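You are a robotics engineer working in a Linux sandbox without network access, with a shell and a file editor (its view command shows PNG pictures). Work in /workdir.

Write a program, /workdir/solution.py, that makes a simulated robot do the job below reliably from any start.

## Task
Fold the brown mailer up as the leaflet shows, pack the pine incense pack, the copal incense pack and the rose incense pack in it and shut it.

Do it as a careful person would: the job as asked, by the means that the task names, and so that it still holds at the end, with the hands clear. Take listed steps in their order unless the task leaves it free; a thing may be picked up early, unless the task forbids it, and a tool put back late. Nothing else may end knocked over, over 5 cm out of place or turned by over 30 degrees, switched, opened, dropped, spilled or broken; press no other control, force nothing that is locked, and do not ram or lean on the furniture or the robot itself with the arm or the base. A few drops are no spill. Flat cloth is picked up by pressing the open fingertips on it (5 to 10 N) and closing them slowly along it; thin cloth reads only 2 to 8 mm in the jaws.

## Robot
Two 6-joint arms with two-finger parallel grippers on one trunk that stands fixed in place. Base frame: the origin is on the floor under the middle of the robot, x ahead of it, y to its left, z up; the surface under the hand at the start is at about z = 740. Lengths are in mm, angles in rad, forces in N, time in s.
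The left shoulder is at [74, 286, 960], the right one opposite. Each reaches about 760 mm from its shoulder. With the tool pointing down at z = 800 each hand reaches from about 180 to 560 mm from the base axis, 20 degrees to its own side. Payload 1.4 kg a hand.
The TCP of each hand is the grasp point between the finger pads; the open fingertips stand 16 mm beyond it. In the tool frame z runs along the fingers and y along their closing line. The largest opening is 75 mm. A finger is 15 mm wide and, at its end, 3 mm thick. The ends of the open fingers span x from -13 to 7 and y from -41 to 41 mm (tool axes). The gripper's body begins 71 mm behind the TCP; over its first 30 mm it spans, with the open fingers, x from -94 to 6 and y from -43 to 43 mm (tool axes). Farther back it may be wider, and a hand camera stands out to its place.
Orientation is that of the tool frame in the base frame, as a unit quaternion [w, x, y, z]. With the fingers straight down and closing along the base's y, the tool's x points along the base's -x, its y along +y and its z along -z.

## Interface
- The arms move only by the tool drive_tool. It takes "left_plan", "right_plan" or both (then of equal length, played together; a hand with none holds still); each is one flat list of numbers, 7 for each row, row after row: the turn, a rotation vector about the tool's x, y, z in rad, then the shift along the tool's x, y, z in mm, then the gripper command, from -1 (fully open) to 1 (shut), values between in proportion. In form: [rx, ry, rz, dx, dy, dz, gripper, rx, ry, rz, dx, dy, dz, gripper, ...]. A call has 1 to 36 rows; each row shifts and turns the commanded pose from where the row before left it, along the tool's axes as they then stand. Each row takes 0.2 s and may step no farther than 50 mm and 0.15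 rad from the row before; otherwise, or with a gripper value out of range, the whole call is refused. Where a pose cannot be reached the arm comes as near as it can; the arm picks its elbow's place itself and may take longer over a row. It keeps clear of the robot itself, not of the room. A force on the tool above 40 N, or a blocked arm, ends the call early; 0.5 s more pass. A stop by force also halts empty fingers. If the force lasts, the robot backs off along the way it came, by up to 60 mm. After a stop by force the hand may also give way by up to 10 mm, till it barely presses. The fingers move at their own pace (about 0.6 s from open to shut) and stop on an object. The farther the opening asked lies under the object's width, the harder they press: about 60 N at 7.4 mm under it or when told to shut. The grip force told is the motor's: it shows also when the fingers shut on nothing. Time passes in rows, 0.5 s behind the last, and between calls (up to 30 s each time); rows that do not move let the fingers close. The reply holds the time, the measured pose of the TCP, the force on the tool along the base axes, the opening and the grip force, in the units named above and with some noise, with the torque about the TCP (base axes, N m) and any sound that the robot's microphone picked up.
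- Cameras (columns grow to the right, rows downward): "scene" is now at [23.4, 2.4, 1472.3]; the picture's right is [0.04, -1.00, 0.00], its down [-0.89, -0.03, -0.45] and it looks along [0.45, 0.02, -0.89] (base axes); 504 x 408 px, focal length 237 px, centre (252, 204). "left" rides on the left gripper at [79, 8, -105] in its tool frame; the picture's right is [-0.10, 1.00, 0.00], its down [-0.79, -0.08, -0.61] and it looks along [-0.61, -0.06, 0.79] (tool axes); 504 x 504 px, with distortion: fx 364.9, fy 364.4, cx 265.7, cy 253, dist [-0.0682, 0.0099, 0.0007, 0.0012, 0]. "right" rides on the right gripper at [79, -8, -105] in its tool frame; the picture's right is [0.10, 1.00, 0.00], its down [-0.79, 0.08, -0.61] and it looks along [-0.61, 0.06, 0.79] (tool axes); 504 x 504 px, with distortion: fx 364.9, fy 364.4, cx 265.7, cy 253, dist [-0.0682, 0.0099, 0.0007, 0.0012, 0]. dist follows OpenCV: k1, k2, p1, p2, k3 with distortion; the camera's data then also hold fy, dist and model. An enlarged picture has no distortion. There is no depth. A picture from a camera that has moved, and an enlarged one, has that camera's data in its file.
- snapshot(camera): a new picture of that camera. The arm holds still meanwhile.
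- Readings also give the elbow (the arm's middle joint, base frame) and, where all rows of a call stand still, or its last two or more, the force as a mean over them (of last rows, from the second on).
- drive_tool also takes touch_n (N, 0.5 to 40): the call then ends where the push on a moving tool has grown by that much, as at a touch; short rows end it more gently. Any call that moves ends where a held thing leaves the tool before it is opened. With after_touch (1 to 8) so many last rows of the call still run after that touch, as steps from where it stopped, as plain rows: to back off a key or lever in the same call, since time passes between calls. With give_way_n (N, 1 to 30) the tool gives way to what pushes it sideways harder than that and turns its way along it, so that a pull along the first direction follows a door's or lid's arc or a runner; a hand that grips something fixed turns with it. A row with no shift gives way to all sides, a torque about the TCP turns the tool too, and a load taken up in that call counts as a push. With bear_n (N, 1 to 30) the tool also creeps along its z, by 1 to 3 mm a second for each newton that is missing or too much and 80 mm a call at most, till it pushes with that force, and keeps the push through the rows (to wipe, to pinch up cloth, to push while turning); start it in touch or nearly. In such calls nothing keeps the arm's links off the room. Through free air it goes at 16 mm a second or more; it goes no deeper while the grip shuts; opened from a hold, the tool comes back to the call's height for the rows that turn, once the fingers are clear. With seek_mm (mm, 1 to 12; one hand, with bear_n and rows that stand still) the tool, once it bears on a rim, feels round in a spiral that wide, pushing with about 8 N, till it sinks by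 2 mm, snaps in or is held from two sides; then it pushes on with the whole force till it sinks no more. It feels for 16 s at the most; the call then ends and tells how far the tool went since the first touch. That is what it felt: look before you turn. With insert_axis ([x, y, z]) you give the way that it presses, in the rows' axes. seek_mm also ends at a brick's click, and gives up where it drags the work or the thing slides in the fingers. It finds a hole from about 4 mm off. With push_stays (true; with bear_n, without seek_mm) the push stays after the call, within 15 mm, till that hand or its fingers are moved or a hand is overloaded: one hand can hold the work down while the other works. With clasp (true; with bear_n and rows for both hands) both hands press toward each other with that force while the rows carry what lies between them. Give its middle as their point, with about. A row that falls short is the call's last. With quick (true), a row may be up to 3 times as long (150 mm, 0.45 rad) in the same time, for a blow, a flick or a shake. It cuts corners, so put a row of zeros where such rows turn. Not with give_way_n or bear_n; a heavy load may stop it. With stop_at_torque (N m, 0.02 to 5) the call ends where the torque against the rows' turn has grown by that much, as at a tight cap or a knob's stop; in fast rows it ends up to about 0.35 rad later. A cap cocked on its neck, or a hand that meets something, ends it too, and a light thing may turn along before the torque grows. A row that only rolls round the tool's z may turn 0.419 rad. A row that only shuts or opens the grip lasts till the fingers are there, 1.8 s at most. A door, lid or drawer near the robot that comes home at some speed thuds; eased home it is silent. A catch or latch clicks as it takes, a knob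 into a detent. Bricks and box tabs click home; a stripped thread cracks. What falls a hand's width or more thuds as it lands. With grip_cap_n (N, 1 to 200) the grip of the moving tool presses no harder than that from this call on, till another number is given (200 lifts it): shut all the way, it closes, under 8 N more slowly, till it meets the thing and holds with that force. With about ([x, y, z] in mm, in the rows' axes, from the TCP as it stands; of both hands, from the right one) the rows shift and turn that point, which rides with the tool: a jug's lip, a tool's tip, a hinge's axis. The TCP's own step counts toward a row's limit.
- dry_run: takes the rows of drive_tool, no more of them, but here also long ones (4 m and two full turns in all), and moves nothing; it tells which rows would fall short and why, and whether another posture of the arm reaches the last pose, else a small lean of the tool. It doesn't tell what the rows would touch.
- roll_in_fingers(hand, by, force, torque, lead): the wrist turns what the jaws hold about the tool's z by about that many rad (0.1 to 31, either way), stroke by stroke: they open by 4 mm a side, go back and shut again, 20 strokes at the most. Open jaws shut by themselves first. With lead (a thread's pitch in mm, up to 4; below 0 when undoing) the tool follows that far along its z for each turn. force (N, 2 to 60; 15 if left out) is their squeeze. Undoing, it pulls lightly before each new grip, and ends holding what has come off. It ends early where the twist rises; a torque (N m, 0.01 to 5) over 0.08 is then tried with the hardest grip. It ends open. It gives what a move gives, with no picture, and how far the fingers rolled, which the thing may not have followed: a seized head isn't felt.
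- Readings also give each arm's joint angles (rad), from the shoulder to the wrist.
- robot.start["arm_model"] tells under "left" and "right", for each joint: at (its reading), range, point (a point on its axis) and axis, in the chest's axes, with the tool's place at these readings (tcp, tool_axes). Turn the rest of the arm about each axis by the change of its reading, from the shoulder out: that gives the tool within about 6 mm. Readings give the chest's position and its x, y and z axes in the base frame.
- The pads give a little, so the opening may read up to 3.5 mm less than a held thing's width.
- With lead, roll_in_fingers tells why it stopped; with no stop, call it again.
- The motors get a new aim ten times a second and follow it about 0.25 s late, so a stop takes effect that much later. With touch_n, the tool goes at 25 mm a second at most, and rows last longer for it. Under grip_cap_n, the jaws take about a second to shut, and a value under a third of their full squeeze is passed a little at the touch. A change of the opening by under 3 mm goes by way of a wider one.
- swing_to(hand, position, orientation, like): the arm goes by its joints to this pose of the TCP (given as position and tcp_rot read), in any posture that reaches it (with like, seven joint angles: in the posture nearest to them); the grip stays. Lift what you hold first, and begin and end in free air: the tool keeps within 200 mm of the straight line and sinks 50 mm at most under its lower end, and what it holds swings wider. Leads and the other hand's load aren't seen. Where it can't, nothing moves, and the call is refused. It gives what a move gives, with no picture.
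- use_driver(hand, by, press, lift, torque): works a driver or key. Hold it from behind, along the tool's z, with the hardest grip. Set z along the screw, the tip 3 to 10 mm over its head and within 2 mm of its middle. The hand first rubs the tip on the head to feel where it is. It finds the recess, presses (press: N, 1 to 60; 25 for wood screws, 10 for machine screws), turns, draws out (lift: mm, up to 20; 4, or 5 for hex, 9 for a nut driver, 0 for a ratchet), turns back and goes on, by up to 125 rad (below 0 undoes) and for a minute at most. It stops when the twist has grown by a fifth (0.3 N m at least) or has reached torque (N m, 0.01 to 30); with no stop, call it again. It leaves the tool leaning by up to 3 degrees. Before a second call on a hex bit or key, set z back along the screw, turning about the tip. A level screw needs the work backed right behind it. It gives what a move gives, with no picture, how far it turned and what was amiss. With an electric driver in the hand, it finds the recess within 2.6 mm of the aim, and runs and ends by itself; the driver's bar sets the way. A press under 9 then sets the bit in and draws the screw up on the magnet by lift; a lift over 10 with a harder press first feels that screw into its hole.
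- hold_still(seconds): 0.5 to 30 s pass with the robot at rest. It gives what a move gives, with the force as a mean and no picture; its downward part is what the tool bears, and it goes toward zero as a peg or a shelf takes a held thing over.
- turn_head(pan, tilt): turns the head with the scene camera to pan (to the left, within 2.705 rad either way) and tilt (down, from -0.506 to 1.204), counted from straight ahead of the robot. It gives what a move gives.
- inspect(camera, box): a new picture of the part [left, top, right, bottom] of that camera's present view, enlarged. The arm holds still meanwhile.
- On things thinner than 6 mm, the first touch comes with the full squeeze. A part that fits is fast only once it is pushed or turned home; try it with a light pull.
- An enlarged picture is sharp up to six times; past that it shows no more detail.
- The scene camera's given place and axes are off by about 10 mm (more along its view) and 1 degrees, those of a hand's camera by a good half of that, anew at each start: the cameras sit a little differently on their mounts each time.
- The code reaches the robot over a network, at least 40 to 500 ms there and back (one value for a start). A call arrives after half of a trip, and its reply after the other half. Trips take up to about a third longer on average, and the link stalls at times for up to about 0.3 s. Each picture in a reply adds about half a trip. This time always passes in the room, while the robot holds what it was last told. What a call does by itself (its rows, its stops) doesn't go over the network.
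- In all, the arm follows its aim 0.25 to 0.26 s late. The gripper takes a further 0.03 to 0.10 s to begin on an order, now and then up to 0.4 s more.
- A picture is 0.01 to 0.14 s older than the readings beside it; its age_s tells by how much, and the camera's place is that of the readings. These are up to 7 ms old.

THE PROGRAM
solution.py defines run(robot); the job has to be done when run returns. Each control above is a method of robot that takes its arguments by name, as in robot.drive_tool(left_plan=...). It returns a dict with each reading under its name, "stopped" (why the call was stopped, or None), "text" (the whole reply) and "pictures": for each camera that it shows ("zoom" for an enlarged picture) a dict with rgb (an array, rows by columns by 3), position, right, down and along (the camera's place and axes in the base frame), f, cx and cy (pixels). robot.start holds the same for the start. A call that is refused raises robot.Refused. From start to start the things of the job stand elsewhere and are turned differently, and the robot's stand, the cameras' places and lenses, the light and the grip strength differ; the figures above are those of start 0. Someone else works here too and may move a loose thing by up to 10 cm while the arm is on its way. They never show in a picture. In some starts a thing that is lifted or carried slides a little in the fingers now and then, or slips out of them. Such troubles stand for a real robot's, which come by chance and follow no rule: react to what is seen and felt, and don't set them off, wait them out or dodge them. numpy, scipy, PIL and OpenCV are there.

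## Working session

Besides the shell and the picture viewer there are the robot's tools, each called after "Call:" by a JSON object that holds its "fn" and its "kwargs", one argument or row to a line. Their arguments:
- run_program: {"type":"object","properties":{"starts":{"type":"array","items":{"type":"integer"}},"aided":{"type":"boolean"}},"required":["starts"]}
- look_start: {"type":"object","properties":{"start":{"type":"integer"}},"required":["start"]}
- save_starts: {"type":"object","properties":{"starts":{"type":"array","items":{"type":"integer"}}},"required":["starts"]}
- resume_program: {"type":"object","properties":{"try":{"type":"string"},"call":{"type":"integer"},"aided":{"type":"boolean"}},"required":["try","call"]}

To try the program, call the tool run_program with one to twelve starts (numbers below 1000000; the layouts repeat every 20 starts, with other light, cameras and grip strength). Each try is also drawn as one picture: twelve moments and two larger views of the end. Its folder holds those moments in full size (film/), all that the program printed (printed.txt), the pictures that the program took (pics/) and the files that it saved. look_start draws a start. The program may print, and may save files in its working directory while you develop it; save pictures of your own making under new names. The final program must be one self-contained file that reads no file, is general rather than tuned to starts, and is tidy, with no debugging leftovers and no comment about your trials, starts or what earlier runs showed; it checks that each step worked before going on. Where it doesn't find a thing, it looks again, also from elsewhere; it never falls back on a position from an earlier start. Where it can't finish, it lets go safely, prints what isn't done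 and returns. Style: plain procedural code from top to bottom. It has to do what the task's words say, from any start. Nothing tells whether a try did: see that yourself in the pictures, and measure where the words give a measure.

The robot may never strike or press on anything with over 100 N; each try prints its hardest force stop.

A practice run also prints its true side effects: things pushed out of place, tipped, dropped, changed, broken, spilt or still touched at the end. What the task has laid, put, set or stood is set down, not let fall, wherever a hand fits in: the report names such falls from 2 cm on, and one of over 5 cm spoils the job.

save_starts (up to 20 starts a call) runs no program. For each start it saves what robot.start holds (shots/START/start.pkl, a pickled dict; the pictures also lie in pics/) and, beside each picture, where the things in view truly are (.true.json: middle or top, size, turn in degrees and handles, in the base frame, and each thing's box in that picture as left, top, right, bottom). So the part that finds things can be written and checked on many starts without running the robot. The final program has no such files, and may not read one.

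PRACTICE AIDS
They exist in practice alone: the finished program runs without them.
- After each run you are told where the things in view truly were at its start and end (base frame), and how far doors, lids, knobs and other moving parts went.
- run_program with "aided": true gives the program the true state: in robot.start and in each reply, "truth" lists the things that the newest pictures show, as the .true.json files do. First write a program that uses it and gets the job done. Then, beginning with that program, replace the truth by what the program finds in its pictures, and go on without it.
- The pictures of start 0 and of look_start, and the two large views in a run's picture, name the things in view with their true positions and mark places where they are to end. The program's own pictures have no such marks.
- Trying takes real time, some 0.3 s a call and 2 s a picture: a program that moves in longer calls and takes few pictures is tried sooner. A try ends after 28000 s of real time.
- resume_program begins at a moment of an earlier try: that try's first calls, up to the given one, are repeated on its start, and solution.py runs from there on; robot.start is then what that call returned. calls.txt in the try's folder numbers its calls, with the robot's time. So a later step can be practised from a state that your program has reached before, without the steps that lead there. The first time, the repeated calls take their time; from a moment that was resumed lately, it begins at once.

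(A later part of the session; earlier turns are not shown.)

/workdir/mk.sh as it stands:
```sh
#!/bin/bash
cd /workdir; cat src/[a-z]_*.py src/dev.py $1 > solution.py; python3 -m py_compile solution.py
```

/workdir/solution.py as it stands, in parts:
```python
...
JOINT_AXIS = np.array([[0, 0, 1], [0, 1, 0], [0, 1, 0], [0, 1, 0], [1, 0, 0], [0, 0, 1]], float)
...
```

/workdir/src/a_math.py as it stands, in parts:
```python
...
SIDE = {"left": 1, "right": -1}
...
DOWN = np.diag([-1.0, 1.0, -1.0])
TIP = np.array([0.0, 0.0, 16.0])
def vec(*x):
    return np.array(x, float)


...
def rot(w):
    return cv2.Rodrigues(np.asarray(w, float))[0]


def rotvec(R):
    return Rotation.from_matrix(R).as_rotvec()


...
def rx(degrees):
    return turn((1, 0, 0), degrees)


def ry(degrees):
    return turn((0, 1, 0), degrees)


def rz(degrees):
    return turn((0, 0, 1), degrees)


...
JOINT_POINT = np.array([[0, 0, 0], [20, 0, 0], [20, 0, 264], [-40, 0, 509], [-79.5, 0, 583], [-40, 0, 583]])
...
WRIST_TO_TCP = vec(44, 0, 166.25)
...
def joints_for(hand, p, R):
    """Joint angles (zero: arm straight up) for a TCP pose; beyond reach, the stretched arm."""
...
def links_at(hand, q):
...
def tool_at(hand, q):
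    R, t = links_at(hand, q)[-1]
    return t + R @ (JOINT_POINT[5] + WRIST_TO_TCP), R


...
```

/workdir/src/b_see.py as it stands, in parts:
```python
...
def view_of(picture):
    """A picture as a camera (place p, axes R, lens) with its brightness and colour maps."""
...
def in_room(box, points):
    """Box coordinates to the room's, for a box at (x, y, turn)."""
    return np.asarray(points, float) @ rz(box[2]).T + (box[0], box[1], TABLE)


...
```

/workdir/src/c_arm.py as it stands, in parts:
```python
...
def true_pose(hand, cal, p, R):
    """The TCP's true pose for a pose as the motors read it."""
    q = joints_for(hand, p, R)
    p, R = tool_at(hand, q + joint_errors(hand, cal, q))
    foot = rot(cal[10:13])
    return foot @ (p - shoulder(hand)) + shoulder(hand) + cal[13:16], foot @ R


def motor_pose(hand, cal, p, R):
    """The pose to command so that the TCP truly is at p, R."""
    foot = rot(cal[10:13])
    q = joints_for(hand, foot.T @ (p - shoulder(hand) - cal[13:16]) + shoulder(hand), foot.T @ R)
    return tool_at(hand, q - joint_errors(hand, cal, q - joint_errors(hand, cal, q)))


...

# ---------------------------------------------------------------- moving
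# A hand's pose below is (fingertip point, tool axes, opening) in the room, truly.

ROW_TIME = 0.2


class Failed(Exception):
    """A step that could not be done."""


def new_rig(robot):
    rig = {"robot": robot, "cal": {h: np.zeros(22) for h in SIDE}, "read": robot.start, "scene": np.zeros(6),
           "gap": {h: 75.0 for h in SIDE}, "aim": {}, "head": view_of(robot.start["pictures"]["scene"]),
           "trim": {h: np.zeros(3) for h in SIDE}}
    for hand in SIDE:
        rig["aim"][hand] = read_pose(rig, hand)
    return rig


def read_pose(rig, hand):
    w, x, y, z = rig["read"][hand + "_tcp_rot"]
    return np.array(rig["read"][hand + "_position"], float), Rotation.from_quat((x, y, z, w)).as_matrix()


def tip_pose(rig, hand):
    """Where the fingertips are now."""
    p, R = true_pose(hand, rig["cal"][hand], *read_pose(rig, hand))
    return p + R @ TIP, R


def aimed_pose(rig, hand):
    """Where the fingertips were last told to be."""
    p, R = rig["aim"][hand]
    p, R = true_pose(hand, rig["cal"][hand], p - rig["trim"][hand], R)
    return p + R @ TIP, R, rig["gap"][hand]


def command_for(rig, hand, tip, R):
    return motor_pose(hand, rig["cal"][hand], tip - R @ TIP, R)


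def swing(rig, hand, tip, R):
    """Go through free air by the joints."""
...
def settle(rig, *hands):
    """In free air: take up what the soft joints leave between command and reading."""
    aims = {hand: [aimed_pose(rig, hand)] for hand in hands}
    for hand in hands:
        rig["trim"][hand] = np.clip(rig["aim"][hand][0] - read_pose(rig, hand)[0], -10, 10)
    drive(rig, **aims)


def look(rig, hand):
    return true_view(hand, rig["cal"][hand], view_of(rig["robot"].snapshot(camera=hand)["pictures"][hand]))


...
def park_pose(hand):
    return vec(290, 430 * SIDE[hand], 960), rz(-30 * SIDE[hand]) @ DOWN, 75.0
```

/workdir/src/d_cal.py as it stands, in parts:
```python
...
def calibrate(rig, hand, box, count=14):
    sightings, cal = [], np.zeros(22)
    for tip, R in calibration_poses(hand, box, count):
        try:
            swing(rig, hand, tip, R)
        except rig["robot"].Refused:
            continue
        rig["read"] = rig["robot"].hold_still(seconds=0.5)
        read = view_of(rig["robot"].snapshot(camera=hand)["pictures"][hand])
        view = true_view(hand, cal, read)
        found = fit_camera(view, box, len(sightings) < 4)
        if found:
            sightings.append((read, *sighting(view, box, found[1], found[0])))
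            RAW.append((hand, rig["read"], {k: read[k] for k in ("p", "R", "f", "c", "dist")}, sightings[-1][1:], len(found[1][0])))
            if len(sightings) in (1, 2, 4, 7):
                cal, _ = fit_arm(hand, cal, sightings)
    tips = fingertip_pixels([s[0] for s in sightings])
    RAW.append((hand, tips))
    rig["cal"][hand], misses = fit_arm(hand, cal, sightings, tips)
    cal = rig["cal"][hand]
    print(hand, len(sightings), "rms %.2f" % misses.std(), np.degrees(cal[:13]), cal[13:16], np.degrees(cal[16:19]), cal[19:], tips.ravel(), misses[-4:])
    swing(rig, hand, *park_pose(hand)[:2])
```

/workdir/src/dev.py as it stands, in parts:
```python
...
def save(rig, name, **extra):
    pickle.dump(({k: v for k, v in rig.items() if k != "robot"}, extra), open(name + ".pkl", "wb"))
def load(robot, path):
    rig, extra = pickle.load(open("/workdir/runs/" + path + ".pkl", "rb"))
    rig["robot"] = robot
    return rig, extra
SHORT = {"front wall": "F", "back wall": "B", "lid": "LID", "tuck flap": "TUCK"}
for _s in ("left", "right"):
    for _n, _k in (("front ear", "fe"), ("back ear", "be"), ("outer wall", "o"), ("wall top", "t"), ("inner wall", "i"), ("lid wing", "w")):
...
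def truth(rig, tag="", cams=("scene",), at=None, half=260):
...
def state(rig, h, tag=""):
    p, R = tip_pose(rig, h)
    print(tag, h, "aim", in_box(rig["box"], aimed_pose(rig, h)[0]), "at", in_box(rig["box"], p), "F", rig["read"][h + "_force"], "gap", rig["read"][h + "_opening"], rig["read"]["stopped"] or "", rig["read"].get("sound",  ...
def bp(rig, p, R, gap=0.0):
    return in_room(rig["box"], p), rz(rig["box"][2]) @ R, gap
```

View /workdir/pics/a.png

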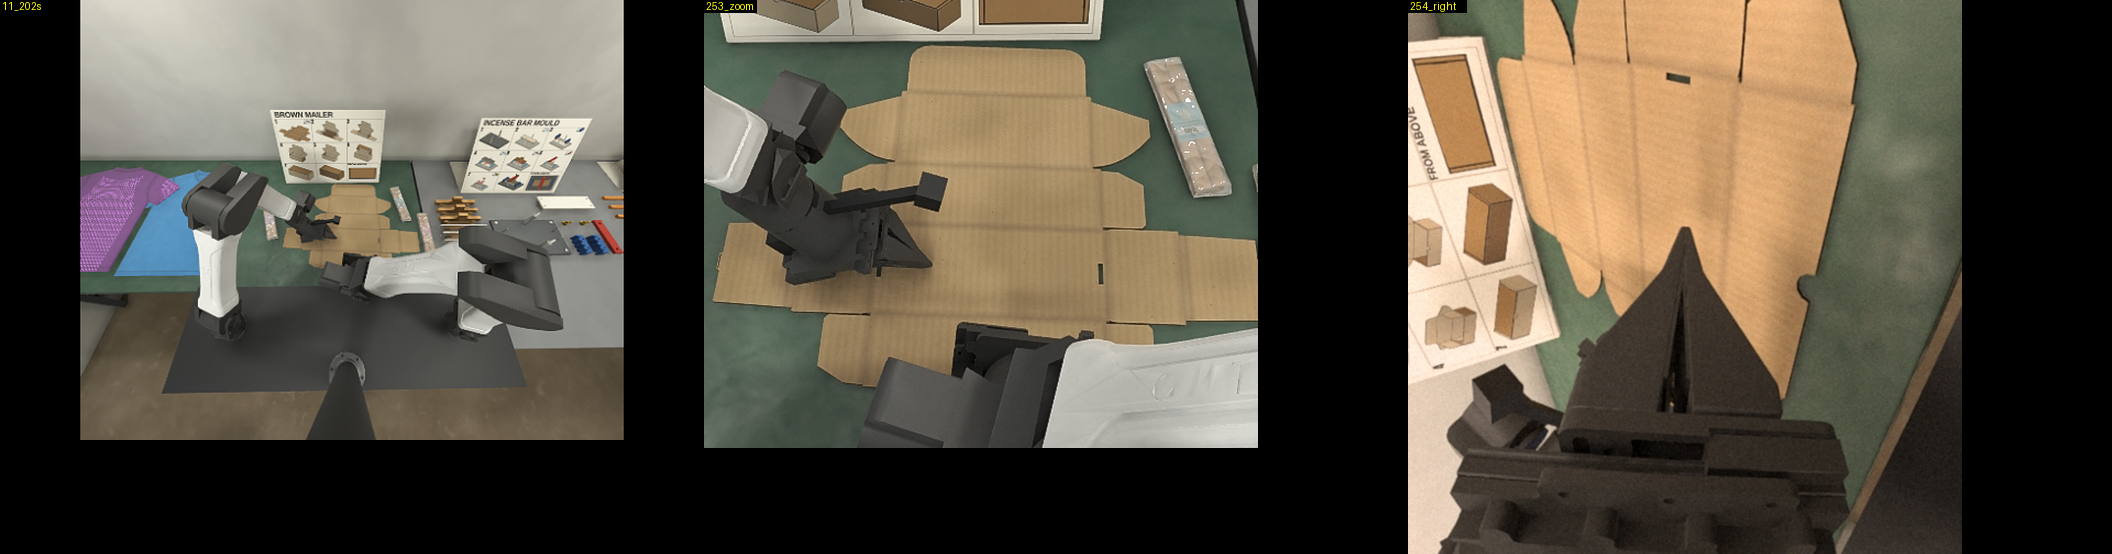

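```bash
cd /workdir; cat > e.py <<'E'
import re
def run(robot):
    rig, ex = load(robot, "007_start3/cal"); rig["box"] = ex["box"]
    def dry(h, poses):
        p0, R0 = rig["aim"][h]; rows = []
        for p, R in poses:
            rows += list(rotvec(R0.T @ R)) + list(R0.T @ (p - p0)) + [-1]; p0, R0 = p, R
        return robot.dry_run(**{h + "_plan": [float(x) for x in rows]})["text"]
    def probe(tag, h, a, d, R, n=30):
        t = dry(h, [(a + d * i, R) for i in range(n)])
        m = re.search(r"\(row (\d+): ([^;]*)", t)
        if m:
            p = a + d * (int(m.group(1)) - 2); q = joints_for(h, p, R); L = links_at(h, q)
            print(tag, "last ok", p, "wrist", p - R @ WRIST_TO_TCP, "j4", L[3][1] + L[3][0] @ JOINT_POINT[3], "row", m.group(1), m.group(2))
        else: print(tag, t[:80])
    for nm, R in (("down", DOWN), ("r90", rz(90) @ DOWN), ("t45r90", ry(-45) @ rz(90) @ DOWN), ("t25r90", ry(-25) @ rz(90) @ DOWN), ("t45", ry(-45) @ DOWN), ("r135", rz(135) @ DOWN)):
        for y in (-150, -60, 40):
            probe(nm, "right", vec(380, y, 770), vec(-10, 0, 0), R)
    swing(rig, "left", vec(350, 60, 770), DOWN)
    print("left at", rig["aim"]["left"][0])
    for nm, R in (("down", DOWN), ("r90", rz(90) @ DOWN), ("t25", rx(25) @ DOWN)):
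        probe(nm, "right", rig["aim"]["left"][0] - (0, 200, 0), vec(0, 7, 0), R)
E
./mk.sh e.py
```

```text
(no output)
```

Call:
{"fn": "resume_program", "kwargs": {
  "try": "007_start3",
  "call": 188
}}

```text
start 3: the program ran to its end; ended at 177 s after 22 calls; force stops 0; side effects: none; picture: runs/009_start3/film.png
truly, at the start (base frame, mm): brown mailer middle [362.0, -10.0, 741.0], turned -93.0 degrees; pine incense pack middle [450.0, 313.0, 748.0], turned -72.0 degrees; brown mailer inside top [366.0, -10.0, 743.0], turned -93.0 degrees; copal incense pack middle [530.0, -226.0, 748.0], turned -79.0 degrees; rose incense pack middle [392.0, -311.0, 748.0], turned -89.0 degrees; brown mailer right inner wall middle [352.0, -236.0, 741.0], turned to -0.0 degrees (shut 90.0, open 0.0); brown mailer right wall top middle [353.0, -198.0, 741.0], turned to -0.0 degrees (shut 90.0, open 0.0); brown mailer right outer wall middle [355.0, -159.0, 741.0], turned to -0.0 degrees (shut 90.0, open 0.0); brown mailer right back ear middle [437.0, -145.0, 741.0], turned to 0.0 degrees (shut 90.0, open 0.0); brown mailer right front ear middle [275.0, -137.0, 741.0], turned to -0.0 degrees (shut 90.0, open 0.0); brown mailer right lid wing middle [519.0, -145.0, 741.0], turned to 0.0 degrees (shut 90.0, open 0.0); mould wall middle [377.0, -455.0, 763.0], turned -90.0 degrees; blue t-shirt middle [489.0, 640.0, 742.0], its own corners (two of the hem, then the upper outer ends) [[229.0, 822.0, 742.0], [229.0, 458.0, 743.0], [616.0, 365.0, 743.0], [616.0, 915.0, 743.0]], the middle of its top edge [713.0, 640.0, 742.0], 100% lying open; mould wall middle [346.0, -455.0, 763.0], turned -90.0 degrees; mould wall middle [408.0, -455.0, 763.0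], turned -90.0 degrees; mould wall middle [315.0, -455.0, 763.0], turned -90.0 degrees
truly, at the end (base frame, mm): brown mailer middle [362.0, -10.0, 741.0], turned -93.0 degrees; pine incense pack middle [450.0, 313.0, 748.0], turned -72.0 degrees; brown mailer inside top [366.0, -10.0, 743.0], turned -93.0 degrees; copal incense pack middle [530.0, -226.0, 748.0], turned -79.0 degrees; rose incense pack middle [392.0, -311.0, 748.0], turned -89.0 degrees; brown mailer front wall middle [279.0, -6.0, 741.0], turned to -0.0 degrees (shut 90.0, open 0.0); brown mailer left front ear middle [286.0, 124.0, 741.0], turned to -0.0 degrees (shut 90.0, open 0.0); brown mailer left outer wall middle [369.0, 139.0, 741.0], turned to -0.0 degrees (shut 90.0, open 0.0); brown mailer back wall middle [445.0, -14.0, 741.0], turned to -0.0 degrees (shut 90.0, open 0.0); brown mailer left back ear middle [449.0, 117.0, 741.0], turned to 0.0 degrees (shut 90.0, open 0.0); brown mailer left wall top middle [370.0, 177.0, 741.0], turned to -0.0 degrees (shut 90.0, open 0.0); brown mailer left inner wall middle [372.0, 215.0, 741.0], turned to -0.0 degrees (shut 90.0, open 0.0); brown mailer right front ear middle [275.0, -137.0, 741.0], turned to -0.0 degrees (shut 90.0, open 0.0); brown mailer lid middle [526.0, -18.0, 741.0], turned to -0.0 degrees (shut 90.0, open 0.0); brown mailer right outer wall middle [355.0, -159.0, 741.0], turned to -0.0 degrees (shut 90.0, open 0.0); brown mailer left lid wing middle [531.0, 110.0, 741.0], turned to 0.0 degrees (shut 90.0, open 0.0)
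truly, parts that move: brown mailer right inner wall turns from 90 (shut) to 0 (open) degrees: -0 at the start, -0 to -0 on the way, -0 at the end; brown mailer right wall top turns from 90 (shut) to 0 (open) degrees: -0 at the start, -0 to -0 on the way, -0 at the end; brown mailer right outer wall turns from 90 (shut) to 0 (open) degrees: -0 at the start, -0 to -0 on the way, -0 at the end; brown mailer right back ear turns from 90 (shut) to 0 (open) degrees: 0 at the start, 0 to 0 on the way, 0 at the end; brown mailer right front ear turns from 90 (shut) to 0 (open) degrees: -0 at the start, -0 to -0 on the way, -0 at the end; brown mailer right lid wing turns from 90 (shut) to 0 (open) degrees: 0 at the start, 0 to 0 on the way, 0 at the end; brown mailer left inner wall turns from 90 (shut) to 0 (open) degrees: -0 at the start, -0 to -0 on the way, -0 at the end; brown mailer left wall top turns from 90 (shut) to 0 (open) degrees: -0 at the start, -0 to -0 on the way, -0 at the end
6.2] j4 [ 214.   -60.  1010.2] row 23 the arm would meet the robot's body
down last ok [170.  40. 770.] wrist [214.   40.  936.2] j4 [ 214.    40.  1010.2] row 23 the arm would meet the robot's body
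r90 last ok [ 230. -150.  770.] wrist [ 230.  -106.   936.2] j4 [ 230.  -106.  1010.2] row 17 the arm would meet the robot's body
r90 last ok [230. -60. 770.] wrist [230.  -16.  936.2] j4 [ 230.   -16.  1010.2] row 17 the arm would meet the robot's body
r90 last ok [230.  40. 770.] wrist [230.   84.  936.2] j4 [ 230.    84.  1010.2] row 17 the arm would meet the robot's body
t45r90 last ok [ 290. -150.  770.] wrist [ 172.4 -106.   887.6] j4 [ 155.8 -134.7  953.7] row 11 the arm would meet the robot's body
t45r90 last ok [290. -60. 770.] wrist [172.4 -16.  887.6] j4 [163.  -39.8 957. ] row 11 the arm would meet the robot's body
t45r90 last ok [290.  40. 770.] wrist [172.4  84.  887.6] j4 [166.8  64.8 958.8] row 11 the arm would meet the robot's body
t25r90 last ok [ 250. -150.  770.] wrist [ 179.7 -106.   920.7] j4 [ 170.5 -121.   992.5] row 15 the arm would meet the robot's body
t25r90 last ok [250. -60. 770.] wrist [179.7 -16.  920.7] j4 [174.6 -28.2 993.5] row 15 the arm would meet the robot's body
t25r90 last ok [250.  40. 770.] wrist [179.7  84.  920.7] j4 [176.7  74.3 994. ] row 15 the arm would meet the robot's body
t45 last ok [ 320. -150.  770.] wrist [ 233.6 -150.   918.7] j4 [ 199.8 -179.2  977.7] row 8 the arm would meet the robot's body
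t45 last ok [320. -60. 770.] wrist [233.6 -60.  918.7] j4 [211.6 -90.3 982.5] row 8 the arm would meet the robot's body
t45 last ok [330.  40. 770.] wrist [243.6  40.  918.7] j4 [228.5  12.1 985.5] row 7 the arm would meet the robot's body
r135 last ok [ 280. -150.  770.] wrist [ 248.9 -118.9  936.2] j4 [ 248.9 -118.9 1010.2] row 12 the arm would meet the robot's body
r135 last ok [280. -60. 770.] wrist [248.9 -28.9 936.2] j4 [ 248.9  -28.9 1010.2] row 12 the arm would meet the robot's body
r135 last ok [280.  40. 770.] wrist [248.9  71.1 936.2] j4 [ 248.9   71.1 1010.3] row 12 the arm would meet the robot's body
left at [345.4  42.5 788.5]
down last ok [ 345.4 -108.5  788.5] wrist [ 389.4 -108.5  954.7] j4 [ 389.4 -108.5 1028.7] row 9 the arm would meet the other arm
r90 last ok [ 345.4 -122.5  788.5] wrist [345.4 -78.5 954.7] j4 [ 345.4  -78.5 1028.7] row 7 the arm would meet the other arm
t25 last ok [345.4 -38.5 788.5] wrist [ 389.4 -108.7  939.2] j4 [ 374.8 -117.2 1011.2] row 19 the arm would meet the other arm
```

```bash
cd /workdir
cat >> src/dev.py <<'E'
LOG = []
_drive = drive
def drive(rig, *a, **k):
    ok = _drive(rig, *a, **k)
    for h in SIDE:
        LOG.append((h, rig["aim"][h], read_pose(rig, h), rig["read"][h + "_force"], rig["read"][h + "_ft_torque"]))
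    known = ("time", "left_", "right_", "chest", "head", "left joints", "right joints")
    for line in rig["read"]["text"].split("\n"):
        if not line.startswith(known): print("   !!", line[:200])
    return ok
E
cat > e.py <<'E'
def run(robot):
    rig, ex = load(robot, "007_start3/cal"); rig["box"] = ex["box"]
    P = lambda *a: bp(rig, *a)
    RL = ry(13) @ DOWN
    drive(rig, 200, left=[P((20, 90, 60), RL, 0), P((20, 90, 12), RL)])
    settle(rig, "left"); state(rig, "left")
    for z in (6, 3, 0, -4, -8, -12, -16):
        drive(rig, 30, left=[P((20, 90, z), RL)]); state(rig, "left")
    RR = ry(-15) @ rz(90) @ DOWN
    drive(rig, 200, right=[P((-128, -70, 80), RR, 0), P((-128, -70, 10), RR)]); state(rig, "right")
    settle(rig, "right"); state(rig, "right")
    for z in (4, 1, -2):
        drive(rig, 30, right=[P((-128, -70, z), RR)]); state(rig, "right")
    truth(rig, "down", ("right",))
    for u in (-120, -114, -108, -102):
        drive(rig, 30, right=[P((u, -70, -1), RR)]); state(rig, "right")
    truth(rig, "push", ("right",))
    for z in (6, 12, 20, 30):
        drive(rig, 30, right=[P((-102, -70, z), RR)]); state(rig, "right")
        truth(rig, "up", ("right",))
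    save(rig, "s", log=LOG)
E
./mk.sh e.py
```

```text
(no output)
```

Call:
{"fn": "resume_program", "kwargs": {
  "try": "007_start3",
  "call": 188,
  "aided": true
}}

```text
start 3: the program ran to its end; ended at 198 s after 28 calls; force stops 0; side effects: order mailer is still touched; picture: runs/010_start3/film.png
truly, at the start (base frame, mm): brown mailer middle [362.0, -10.0, 741.0], turned -93.0 degrees; pine incense pack middle [450.0, 313.0, 748.0], turned -72.0 degrees; brown mailer inside top [366.0, -10.0, 743.0], turned -93.0 degrees; copal incense pack middle [530.0, -226.0, 748.0], turned -79.0 degrees; rose incense pack middle [392.0, -311.0, 748.0], turned -89.0 degrees; brown mailer right inner wall middle [352.0, -236.0, 741.0], turned to -0.0 degrees (shut 90.0, open 0.0); brown mailer right wall top middle [353.0, -198.0, 741.0], turned to -0.0 degrees (shut 90.0, open 0.0); brown mailer right outer wall middle [355.0, -159.0, 741.0], turned to -0.0 degrees (shut 90.0, open 0.0); brown mailer right back ear middle [437.0, -145.0, 741.0], turned to 0.0 degrees (shut 90.0, open 0.0); brown mailer right front ear middle [275.0, -137.0, 741.0], turned to -0.0 degrees (shut 90.0, open 0.0); brown mailer right lid wing middle [519.0, -145.0, 741.0], turned to 0.0 degrees (shut 90.0, open 0.0); mould wall middle [377.0, -455.0, 763.0], turned -90.0 degrees; blue t-shirt middle [489.0, 640.0, 742.0], its own corners (two of the hem, then the upper outer ends) [[229.0, 822.0, 742.0], [229.0, 458.0, 743.0], [616.0, 365.0, 743.0], [616.0, 915.0, 743.0]], the middle of its top edge [713.0, 640.0, 742.0], 100% lying open; mould wall middle [346.0, -455.0, 763.0], turned -90.0 degrees; mould wall middle [408.0, -455.0, 763.0], turned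 -90.0 degrees; mould wall middle [315.0, -455.0, 763.0], turned -90.0 degrees
truly, at the end (base frame, mm): brown mailer middle [364.0, -11.0, 741.0], turned -91.0 degrees; pine incense pack middle [450.0, 313.0, 748.0], turned -72.0 degrees; brown mailer inside top [368.0, -11.0, 743.0], turned -91.0 degrees; copal incense pack middle [530.0, -226.0, 748.0], turned -79.0 degrees; rose incense pack middle [392.0, -311.0, 748.0], turned -89.0 degrees; brown mailer left outer wall middle [367.0, 138.0, 741.0], turned to 0.0 degrees (shut 90.0, open 0.0); brown mailer left back ear middle [449.0, 118.0, 742.0], turned to 0.0 degrees (shut 90.0, open 0.0); brown mailer right front ear middle [280.0, -140.0, 742.0], turned to 0.0 degrees (shut 90.0, open 0.0); brown mailer front wall middle [282.0, -10.0, 742.0], turned to -0.0 degrees (shut 90.0, open 0.0); brown mailer left wall top middle [368.0, 176.0, 742.0], turned to -0.0 degrees (shut 90.0, open 0.0); brown mailer back wall middle [448.0, -13.0, 741.0], turned to 0.0 degrees (shut 90.0, open 0.0); brown mailer left front ear middle [286.0, 121.0, 742.0], turned to 0.0 degrees (shut 90.0, open 0.0); brown mailer left inner wall middle [369.0, 214.0, 742.0], turned to -0.0 degrees (shut 90.0, open 0.0); brown mailer right outer wall middle [361.0, -160.0, 742.0], turned to 0.0 degrees (shut 90.0, open 0.0); brown mailer left lid wing middle [530.0, 113.0, 742.0], turned to 0.0 degrees (shut 90.0, open 0.0); brown mailer right wall top middle [361.0, -199.0, 742.0], turned to -0.0 degrees (shut 90.0, open 0.0)
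truly, parts that move: brown mailer right inner wall turns from 90 (shut) to 0 (open) degrees: -0 at the start, -0 to -0 on the way, -0 at the end; brown mailer right wall top turns from 90 (shut) to 0 (open) degrees: -0 at the start, -0 to -0 on the way, -0 at the end; brown mailer right outer wall turns from 90 (shut) to 0 (open) degrees: -0 at the start, -0 to -0 on the way, 0 at the end; brown mailer right back ear turns from 90 (shut) to 0 (open) degrees: 0 at the start, 0 to 0 on the way, 0 at the end; brown mailer right front ear turns from 90 (shut) to 0 (open) degrees: -0 at the start, -0 to -0 on the way, 0 at the end; brown mailer right lid wing turns from 90 (shut) to 0 (open) degrees: 0 at the start, 0 to 0 on the way, 0 at the end; brown mailer left inner wall turns from 90 (shut) to 0 (open) degrees: -0 at the start, -0 to -0 on the way, -0 at the end; brown mailer left wall top turns from 90 (shut) to 0 (open) degrees: -0 at the start, -0 to -0 on the way, -0 at the end
 left aim [20. 90. 12.] at [18.4 91.3  8.5] F [2.7, -0.7, -0.5] gap 0.0  
 left aim [20. 90.  6.] at [18.5 90.   5.1] F [-5.3, 3.7, 2.3] gap 0.0  
 left aim [20. 90.  3.] at [18.4 89.8  4.9] F [1.4, 0.1, 2.2] gap 0.0  
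 left aim [20. 90. -0.] at [18.5 89.9  4.5] F [0.3, 1.3, 5.0] gap 0.0  
 left aim [20. 90. -4.] at [18.8 89.9  4.2] F [-1.0, 2.2, 5.5] gap 0.0  
 left aim [20. 90. -8.] at [18.8 89.3  3.9] F [0.3, 0.3, 6.6] gap 0.0  
 left aim [ 20.  90. -12.] at [19.2 89.3  3.9] F [3.3, -2.0, 6.3] gap 0.0  
 left aim [ 20.  90. -16.] at [19.1 89.4  3.6] F [-1.2, 1.4, 8.8] gap 0.0  
 right aim [-128.  -70.   10.] at [-126.6  -66.8   12.3] F [-0.6, -0.6, 2.5] gap 0.0  
 right aim [-128.  -70.   10.] at [-128.5  -71.3    8.5] F [0.8, 0.5, 0.2] gap 0.0  
 right aim [-128.  -70.    4.] at [-129.1  -72.1    3.4] F [-1.2, -0.9, 1.4] gap 0.0  
 right aim [-128.  -70.    1.] at [-128.9  -71.4    1.6] F [-0.2, -3.6, 4.6] gap 0.0  
 right aim [-128.  -70.   -2.] at [-128.7  -71.6    1.6] F [-0.7, -1.3, 4.9] gap 0.0  
down |  | ([362.0, -10.0, 741.0], -93.0, 0)
 right aim [-120.  -70.   -1.] at [-127.   -72.5    1.2] F [-5.8, -2.2, 6.4] gap 0.0  
 right aim [-114.  -70.   -1.] at [-125.6  -72.4    1.3] F [-5.8, -0.8, 6.7] gap 0.0  
 right aim [-108.  -70.   -1.] at [-125.   -72.4    1.1] F [-7.5, 0.1, 8.8] gap 0.0  
 right aim [-102.  -70.   -1.] at [-124.8  -72.1    1. ] F [-8.0, 1.6, 9.4] gap 0.0  
push |  | ([362.0, -10.0, 741.0], -93.0, 0)
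 right aim [-102.  -70.    6.] at [-115.1  -74.8    2.6] F [-2.1, -0.5, 1.2] gap 0.0  
up |  | ([364.0, -11.0, 741.0], -91.0, 0)
 right aim [-102.  -70.   12.] at [-113.6  -75.9    4.7] F [0.1, 3.0, -3.6] gap 0.0  
up |  | ([364.0, -11.0, 741.0], -91.0, 0)
 right aim [-102.  -70.   20.] at [-106.5  -73.4   15.4] F [-0.5, 1.9, -2.0] gap 0.0  
up |  | ([364.0, -11.0, 741.0], -91.0, 0)
 right aim [-102.  -70.   30.] at [-106.   -73.7   25.1] F [-0.8, -0.1, -1.2] gap 0.0  
up |  | ([364.0, -11.0, 741.0], -91.0, 0)
```

```bash
cd /workdir; cat > t.py <<'E'
exec(open('solution.py').read())
np.set_printoptions(precision=2)
def jac(h,q,p):
    L=links_at(h,q); P=np.array([t+R@x for (R,t),x in zip(L,JOINT_POINT)]);A=np.array([R@a for (R,_),a in zip(L,JOINT_AXIS)])
    return np.cross(A,p-P),A
rig,ex=pickle.load(open('runs/010_start3/s.pkl','rb'))
X=[];Y=[]
for h,aim,rd,F,T in ex['log']:
    qa=joints_for(h,*aim);q=joints_for(h,*rd);Jv,Jw=jac(h,q,rd[0])
    tau=-(Jv@F/1000+Jw@T); X.append(qa-q);Y.append(tau)
X=np.array(X);Y=np.array(Y)
for k in list(range(0,16,2))+list(range(19,44,2)): print(ex['log'][k][0],X[k]*1000,Y[k])
print((X*Y).sum(0)/(X*X).sum(0))
E
python3 t.py
```

```text
left [ -3.26   3.8   19.52 -13.65   5.13  -6.67] [-0.2   0.28 -0.02 -0.26  0.06  0.01]
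left [ -3.84  -3.68  16.11 -12.12   5.51  -9.78] [-0.34  0.31  0.76  0.63  0.12  0.01]
left [-1.22  6.66  8.97 -8.56  5.82 -6.7 ] [ 0.03 -0.4  -1.72 -1.65  0.13 -0.21]
left [ -2.21  13.89   6.56 -12.32   3.55  -1.86] [-0.34  1.08  0.71  0.08  0.05 -0.01]
left [ -2.6   18.82   7.79 -18.54   3.64  -2.24] [-0.44  1.8   0.59 -0.55  0.09 -0.1 ]
left [ -2.65  27.61   6.87 -24.66   4.53  -2.08] [-0.47  1.74  0.22 -0.88  0.14 -0.12]
left [ -2.26  34.89   8.21 -32.37   2.66  -1.87] [-0.15  2.5   0.97 -0.58 -0.13 -0.02]
left [ -2.52  43.75   8.45 -39.72   3.61  -1.91] [-0.01  3.16  2.14  0.3  -0.18  0.04]
right [ 1.42  3.51  9.75 -5.94  1.16 -3.55] [-0.04  0.41 -0.07 -0.31 -0.04  0.02]
right [ 0.78 -0.46  5.96 -2.24  0.82  1.12] [ 0.06  0.17  0.33  0.14 -0.04  0.07]
right [ 0.27  4.18  3.9  -6.72  1.66  1.89] [-0.17  0.02 -0.46 -0.4   0.05  0.03]
right [ -0.4    7.69   5.83 -10.49   0.74  -0.08] [ 0.52  0.46 -0.87 -0.88 -0.45  0.08]
right [  0.62  18.45   6.65 -21.87   0.82   0.96] [ 0.07  0.93 -0.02 -0.44 -0.2   0.  ]
right [-11.88  17.21   1.96 -28.59   8.99 -10.11] [-0.82  0.66 -1.21 -1.22  0.23 -0.24]
right [-18.71  20.39   1.18 -39.33  20.49 -16.63] [-1.06  1.04 -0.6  -0.91  0.4  -0.25]
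right [-22.44  25.08  -2.16 -48.39  40.13 -23.03] [-1.59  1.55 -0.38 -0.99  0.64 -0.31]
right [-26.94  27.56  -1.17 -63.77  60.83 -27.55] [-1.95  1.87  0.09 -0.83  0.84 -0.35]
right [ -7.57   6.61  -5.23 -26.32  39.97 -11.02] [-0.31 -0.05 -0.55 -0.44  0.29 -0.13]
right [ -6.05  -9.61  -4.62 -14.47  33.05  -6.71] [-0.44 -0.36  0.7   0.74  0.49 -0.12]
right [-1.72 -3.45 -4.75  3.54 12.04  0.22] [-0.45 -0.24  0.31  0.38  0.4  -0.06]
right [ 0.01 -3.69 -5.57  4.89 12.18  1.98] [-0.12 -0.42 -0.41 -0.11  0.23 -0.08]
[68.38 61.22 42.28 19.41 12.41 13.28]
```

```bash
cd /workdir; python3 - <<'E'
s=open('src/c_arm.py').read()
i=s.index('# ---------------------------------------------------------------- moving')
j=s.index('def look(rig, hand)')
new='''# ---------------------------------------------------------------- moving
# A goal for a hand is (fingertip point, tool axes, opening, force that the tips exert), truly, in the room.

ROW_TIME = 0.2
JOINT_STIFFNESS = vec(80, 80, 80, 13, 13, 13)
NO_FORCE = np.zeros(3)


class Failed(Exception):
    """A step that could not be done."""


def new_rig(robot):
    rig = {"robot": robot, "read": robot.start, "head": view_of(robot.start["pictures"]["scene"]),
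           "scene": np.zeros(6), "cal": {h: np.zeros(22) for h in SIDE}, "goal": {}, "aim": {}, "trim": {}}
    for hand in SIDE:
        restart_from_here(rig, hand, 75.0)
    return rig


def read_pose(rig, hand):
    w, x, y, z = rig["read"][hand + "_tcp_rot"]
    return np.array(rig["read"][hand + "_position"], float), Rotation.from_quat((x, y, z, w)).as_matrix()


def tip_pose(rig, hand):
    """Where the fingertips are now."""
    p, R = true_pose(hand, rig["cal"][hand], *read_pose(rig, hand))
    return p + R @ TIP, R


def restart_from_here(rig, hand, gap):
    rig["aim"][hand], rig["trim"][hand] = read_pose(rig, hand), np.zeros(3)
    rig["goal"][hand] = (*tip_pose(rig, hand), gap, NO_FORCE)


def command_for(rig, hand, goal):
    """The pose to command for a goal: the soft joints are led ahead by what the force bends them."""
    tip, R, _, force = goal
    p, R = motor_pose(hand, rig["cal"][hand], tip - R @ TIP, R)
    if not force.any():
        return p, R
    q = joints_for(hand, p, R)
    torque = [np.cross(p + R @ TIP - t - L @ point, force) @ L @ axis / 1000
              for (L, t), point, axis in zip(links_at(hand, q), JOINT_POINT, JOINT_AXIS)]
    return tool_at(hand, q + torque / JOINT_STIFFNESS)


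def swing(rig, hand, goal):
    """Go through free air by the joints."""
    p, R = command_for(rig, hand, goal)
    q, s = joints_for(hand, p, R), SIDE[hand]
    x, y, z, w = Rotation.from_matrix(R).as_quat()
    like = vec(-s * q[0], q[1], 0, q[2], q[3], np.pi / 2 - s * q[4], -s * q[5])
    rig["read"] = rig["robot"].swing_to(hand=hand, position=p.tolist(), orientation=vec(w, x, y, z).tolist(),
                                        like=like.tolist())
    rig["aim"][hand], rig["trim"][hand] = (p, R), np.zeros(3)
    rig["goal"][hand] = (goal[0], goal[1], rig["goal"][hand][2], NO_FORCE)


def between(a, b, share):
    return (a[0] + (b[0] - a[0]) * share, a[1] @ rot(rotvec(a[1].T @ b[1]) * share),
            a[2] + (b[2] - a[2]) * share, a[3] + (b[3] - a[3]) * share)


def rows_needed(a, b, speed):
    way = np.linalg.norm(b[0] - a[0]) + 3 * np.linalg.norm(b[3] - a[3])
    return max(1, int(np.ceil(max(way / min(speed * ROW_TIME, 40),
                                  np.linalg.norm(rotvec(a[1].T @ b[1])) / min(speed / 700, 0.12),
                                  abs(b[2] - a[2]) / min(speed * ROW_TIME * 2, 25)) - 1e-6)))


def drive(rig, speed=120.0, pause=0, **paths):
    """Lead one or both hands through lists of goals, in step, at no more than speed (mm/s)."""
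    goals = {hand: [rig["goal"][hand]] for hand in paths}
    for k in range(max(len(path) for path in paths.values())):
        legs = {hand: (goals[hand][-1], path[min(k, len(path) - 1)]) for hand, path in paths.items()}
        count = max(rows_needed(a, b, speed) for a, b in legs.values())
        for hand, (a, b) in legs.items():
            goals[hand] += [between(a, b, (i + 1) / count) for i in range(count)]
    rows = {hand: [] for hand in paths}
    for hand in paths:
        for goal in goals[hand][1:] + goals[hand][-1:] * pause:
            (p0, R0), (p1, R1) = rig["aim"][hand], command_for(rig, hand, goal)
            p1 = p1 + rig["trim"][hand]
            rows[hand].append(np.r_[rotvec(R0.T @ R1), R0.T @ (p1 - p0), np.clip(1 - goal[2] / 37.5, -1, 1)])
            rig["aim"][hand], rig["goal"][hand] = (p1, R1), goal
    for first in range(0, len(next(iter(rows.values()))), 36):
        plans = {hand + "_plan": np.ravel(rows[hand][first:first + 36]).tolist() for hand in paths}
        rig["read"] = rig["robot"].drive_tool(**plans)
        if rig["read"]["stopped"]:
            for hand in paths:
                restart_from_here(rig, hand, rig["goal"][hand][2])
            return False
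    return True


def settle(rig, *hands):
    """In free air: take up most of what the soft joints leave between goal and reading."""
    for hand in hands:
        rig["trim"][hand] = rig["trim"][hand] + 0.6 * np.clip(rig["goal"][hand][0] - tip_pose(rig, hand)[0], -12, 12)
    drive(rig, **{hand: [rig["goal"][hand]] for hand in hands})


'''
s=s[:i]+new+s[j:]
s=s.replace("rz(-30 * SIDE[hand]) @ DOWN, 75.0","rz(-30 * SIDE[hand]) @ DOWN, 75.0, NO_FORCE")
open('src/c_arm.py','w').write(s)
s=open('src/d_cal.py').read()
s=s.replace("swing(rig, hand, tip, R)","swing(rig, hand, (tip, R, 75.0, NO_FORCE))").replace("swing(rig, hand, *park_pose(hand)[:2])","swing(rig, hand, park_pose(hand))")
open('src/d_cal.py','w').write(s)
s=open('src/dev.py').read()
s=s.replace('aimed_pose(rig, h)[0]','rig["goal"][h][0]').replace('''def bp(rig, p, R, gap=0.0):
    return in_room(rig["box"], p), rz(rig["box"][2]) @ R, gap''','''def bp(rig, p, R, gap=0.0, F=(0, 0, 0)):
    return in_room(rig["box"], p), rz(rig["box"][2]) @ R, gap, rz(rig["box"][2]) @ F''')
s=s.replace('''    rig["robot"] = robot
''','''    rig["robot"] = robot
    if "goal" not in rig: rig["goal"] = {h: park_pose(h) for h in SIDE}
    if "box" in extra: rig["box"] = extra["box"]
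''')
open('src/dev.py','w').write(s)
E
cat > e.py <<'E'
def run(robot):
    rig, ex = load(robot, "007_start3/cal")
    P = lambda *a, **k: bp(rig, *a, **k)
    RH = ry(13) @ DOWN
    RS = rx(-45) @ DOWN
    drive(rig, 200, right=[P((-22, -20, 60), RH, 60), P((-22, -20, 10), RH, 60)], left=[P((-22, 266, 80), RS), P((-22, 266, 10), RS)])
    settle(rig, "left", "right")
    drive(rig, 40, right=[P((-22, -20, 3), RH, 60), P((-22, -20, 3), RH, 60, (0, 0, -18))], left=[P((-22, 266, 1), RS), P((-22, 266, 1), RS, 0, (0, 0, -1))])
    state(rig, "right"); state(rig, "left"); truth(rig, "down", ("left",))
    for f in (2, 4, 6, 8):
        drive(rig, 30, left=[P((-22, 261, 1), RS, 0, (0, -f, -1))]); state(rig, "left")
    truth(rig, "push", ("left",))
    for z in (4, 8, 12, 20, 30):
        drive(rig, 30, left=[P((-22, 261, z), RS, 0, (0, -8, 0))]); state(rig, "left")
        truth(rig, "up", ("left",))
    save(rig, "s", log=LOG)
E
./mk.sh e.py
```

```text
(no output)
```

Call:
{"fn": "resume_program", "kwargs": {
  "try": "007_start3",
  "call": 188,
  "aided": true
}}

```text
start 3: the program ran to its end; ended at 190 s after 19 calls; force stops 0; side effects: order mailer is still touched; picture: runs/011_start3/film.png
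truly, at the start (base frame, mm): brown mailer middle [362.0, -10.0, 741.0], turned -93.0 degrees; pine incense pack middle [450.0, 313.0, 748.0], turned -72.0 degrees; brown mailer inside top [366.0, -10.0, 743.0], turned -93.0 degrees; copal incense pack middle [530.0, -226.0, 748.0], turned -79.0 degrees; rose incense pack middle [392.0, -311.0, 748.0], turned -89.0 degrees; brown mailer right inner wall middle [352.0, -236.0, 741.0], turned to -0.0 degrees (shut 90.0, open 0.0); brown mailer right wall top middle [353.0, -198.0, 741.0], turned to -0.0 degrees (shut 90.0, open 0.0); brown mailer right outer wall middle [355.0, -159.0, 741.0], turned to -0.0 degrees (shut 90.0, open 0.0); brown mailer right back ear middle [437.0, -145.0, 741.0], turned to 0.0 degrees (shut 90.0, open 0.0); brown mailer right front ear middle [275.0, -137.0, 741.0], turned to -0.0 degrees (shut 90.0, open 0.0); brown mailer right lid wing middle [519.0, -145.0, 741.0], turned to 0.0 degrees (shut 90.0, open 0.0); mould wall middle [377.0, -455.0, 763.0], turned -90.0 degrees; blue t-shirt middle [489.0, 640.0, 742.0], its own corners (two of the hem, then the upper outer ends) [[229.0, 822.0, 742.0], [229.0, 458.0, 743.0], [616.0, 365.0, 743.0], [616.0, 915.0, 743.0]], the middle of its top edge [713.0, 640.0, 742.0], 100% lying open; mould wall middle [346.0, -455.0, 763.0], turned -90.0 degrees; mould wall middle [408.0, -455.0, 763.0], turned -90.0 degrees; mould wall middle [315.0, -455.0, 763.0], turned -90.0 degrees
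truly, at the end (base frame, mm): brown mailer middle [362.0, -10.0, 741.0], turned -93.0 degrees; pine incense pack middle [446.0, 304.0, 748.0], turned -68.0 degrees; brown mailer inside top [366.0, -10.0, 743.0], turned -93.0 degrees; copal incense pack middle [530.0, -226.0, 748.0], turned -79.0 degrees; rose incense pack middle [392.0, -311.0, 748.0], turned -89.0 degrees; brown mailer left inner wall middle [372.0, 215.0, 742.0], turned to -0.0 degrees (shut 90.0, open 0.0); brown mailer front wall middle [279.0, -6.0, 741.0], turned to 0.0 degrees (shut 90.0, open 0.0); brown mailer left wall top middle [370.0, 177.0, 742.0], turned to -0.0 degrees (shut 90.0, open 0.0); brown mailer back wall middle [445.0, -14.0, 741.0], turned to 0.0 degrees (shut 90.0, open 0.0); brown mailer left outer wall middle [369.0, 139.0, 741.0], turned to 0.0 degrees (shut 90.0, open 0.0); brown mailer right front ear middle [275.0, -137.0, 742.0], turned to 0.0 degrees (shut 90.0, open 0.0); brown mailer right outer wall middle [355.0, -159.0, 741.0], turned to 0.0 degrees (shut 90.0, open 0.0); brown mailer left front ear middle [286.0, 124.0, 742.0], turned to 0.0 degrees (shut 90.0, open 0.0); brown mailer right back ear middle [437.0, -145.0, 741.0], turned to 0.0 degrees (shut 90.0, open 0.0); brown mailer right wall top middle [353.0, -198.0, 742.0], turned to -0.0 degrees (shut 90.0, open 0.0); brown mailer left back ear middle [449.0, 117.0, 742.0], turned to 0.0 degrees (shut 90.0, open 0.0)
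truly, parts that move: brown mailer right inner wall turns from 90 (shut) to 0 (open) degrees: -0 at the start, -0 to -0 on the way, -0 at the end; brown mailer right wall top turns from 90 (shut) to 0 (open) degrees: -0 at the start, -0 to -0 on the way, -0 at the end; brown mailer right outer wall turns from 90 (shut) to 0 (open) degrees: -0 at the start, -0 to -0 on the way, 0 at the end; brown mailer right back ear turns from 90 (shut) to 0 (open) degrees: 0 at the start, 0 to 0 on the way, 0 at the end; brown mailer right front ear turns from 90 (shut) to 0 (open) degrees: -0 at the start, -0 to -0 on the way, 0 at the end; brown mailer right lid wing turns from 90 (shut) to 0 (open) degrees: 0 at the start, 0 to 0 on the way, 0 at the end; brown mailer left inner wall turns from 90 (shut) to 0 (open) degrees: -0 at the start, -0 to -0 on the way, -0 at the end; brown mailer left wall top turns from 90 (shut) to 0 (open) degrees: -0 at the start, -0 to -0 on the way, -0 at the end
 right aim [-22. -20.   3.] at [-19.7 -21.4   2.7] F [-1.6, -1.5, 18.4] gap 60.2  
 left aim [-22. 266.   1.] at [-21.9 265.6   5.6] F [0.9, -0.2, 4.1] gap 0.0  
down |  | ([362.0, -10.0, 741.0], -93.0, 0)
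 left aim [-22. 261.   1.] at [-21.7 257.4   6. ] F [0.8, 2.3, 2.5] gap 0.0  
 left aim [-22. 261.   1.] at [-22.2 252.8   6.4] F [1.0, 0.9, 1.3] gap 0.0  
 left aim [-22. 261.   1.] at [-25.7 246.6   5.3] F [-1.1, -0.5, 1.3] gap 0.0  
 left aim [-22. 261.   1.] at [-28.2 241.2   6.6] F [-2.7, -1.0, 0.9] gap 0.0  
push |  | ([362.0, -10.0, 741.0], -93.0, 0)
 left aim [-22. 261.   4.] at [-30.5 240.4  10.1] F [-3.9, -0.9, 0.2] gap 0.0  
up |  | ([362.0, -10.0, 741.0], -93.0, 0)
 left aim [-22. 261.   8.] at [-30.3 240.3  13.6] F [0.4, 0.1, -0.2] gap 0.0  
up |  | ([362.0, -10.0, 741.0], -93.0, 0)
 left aim [-22. 261.  12.] at [-29.3 240.3  18.2] F [0.4, 0.1, -2.4] gap 0.0  
up |  | ([362.0, -10.0, 741.0], -93.0, 0)
 left aim [-22. 261.  20.] at [-29.3 239.5  25.6] F [-0.8, -0.3, -2.2] gap 0.0  
up |  | ([362.0, -10.0, 741.0], -93.0, 0)
 left aim [-22. 261.  30.] at [-29.7 239.   36. ] F [-0.1, 0.5, -0.6] gap 0.0  
up |  | ([362.0, -10.0, 741.0], -93.0, 0)
```

```bash
cd /workdir; cat > e.py <<'E'
def run(robot):
    rig, ex = load(robot, "007_start3/cal")
    P = lambda *a, **k: bp(rig, *a, **k)
    RH = ry(13) @ DOWN
    RS = ry(-20) @ rz(90) @ DOWN
    v = -35
    drive(rig, 200, left=[P((35, v + 10, 60), RH, 60), P((35, v + 10, 10), RH, 60)], right=[P((-124, v, 140), RS), P((-124, v, 10), RS)])
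    settle(rig, "left", "right")
    drive(rig, 40, left=[P((35, v + 10, 3), RH, 60), P((35, v + 10, 3), RH, 60, (0, 0, -18))], right=[P((-124, v, 1), RS), P((-124, v, 1), RS, 0, (0, 0, -1))])
    state(rig, "left"); state(rig, "right"); truth(rig, "down", ("right",))
    for f in (2, 4, 6, 8):
        drive(rig, 30, right=[P((-121, v, 1), RS, 0, (f, 0, -1))]); state(rig, "right")
    truth(rig, "push", ("right",))
    for z in (4, 8, 12, 20, 30):
        drive(rig, 30, right=[P((-121, v, z), RS, 0, (8, 0, 0))]); state(rig, "right")
        truth(rig, "up", ("right",))
    save(rig, "s", log=LOG)
E
./mk.sh e.py
```

```text
(no output)
```

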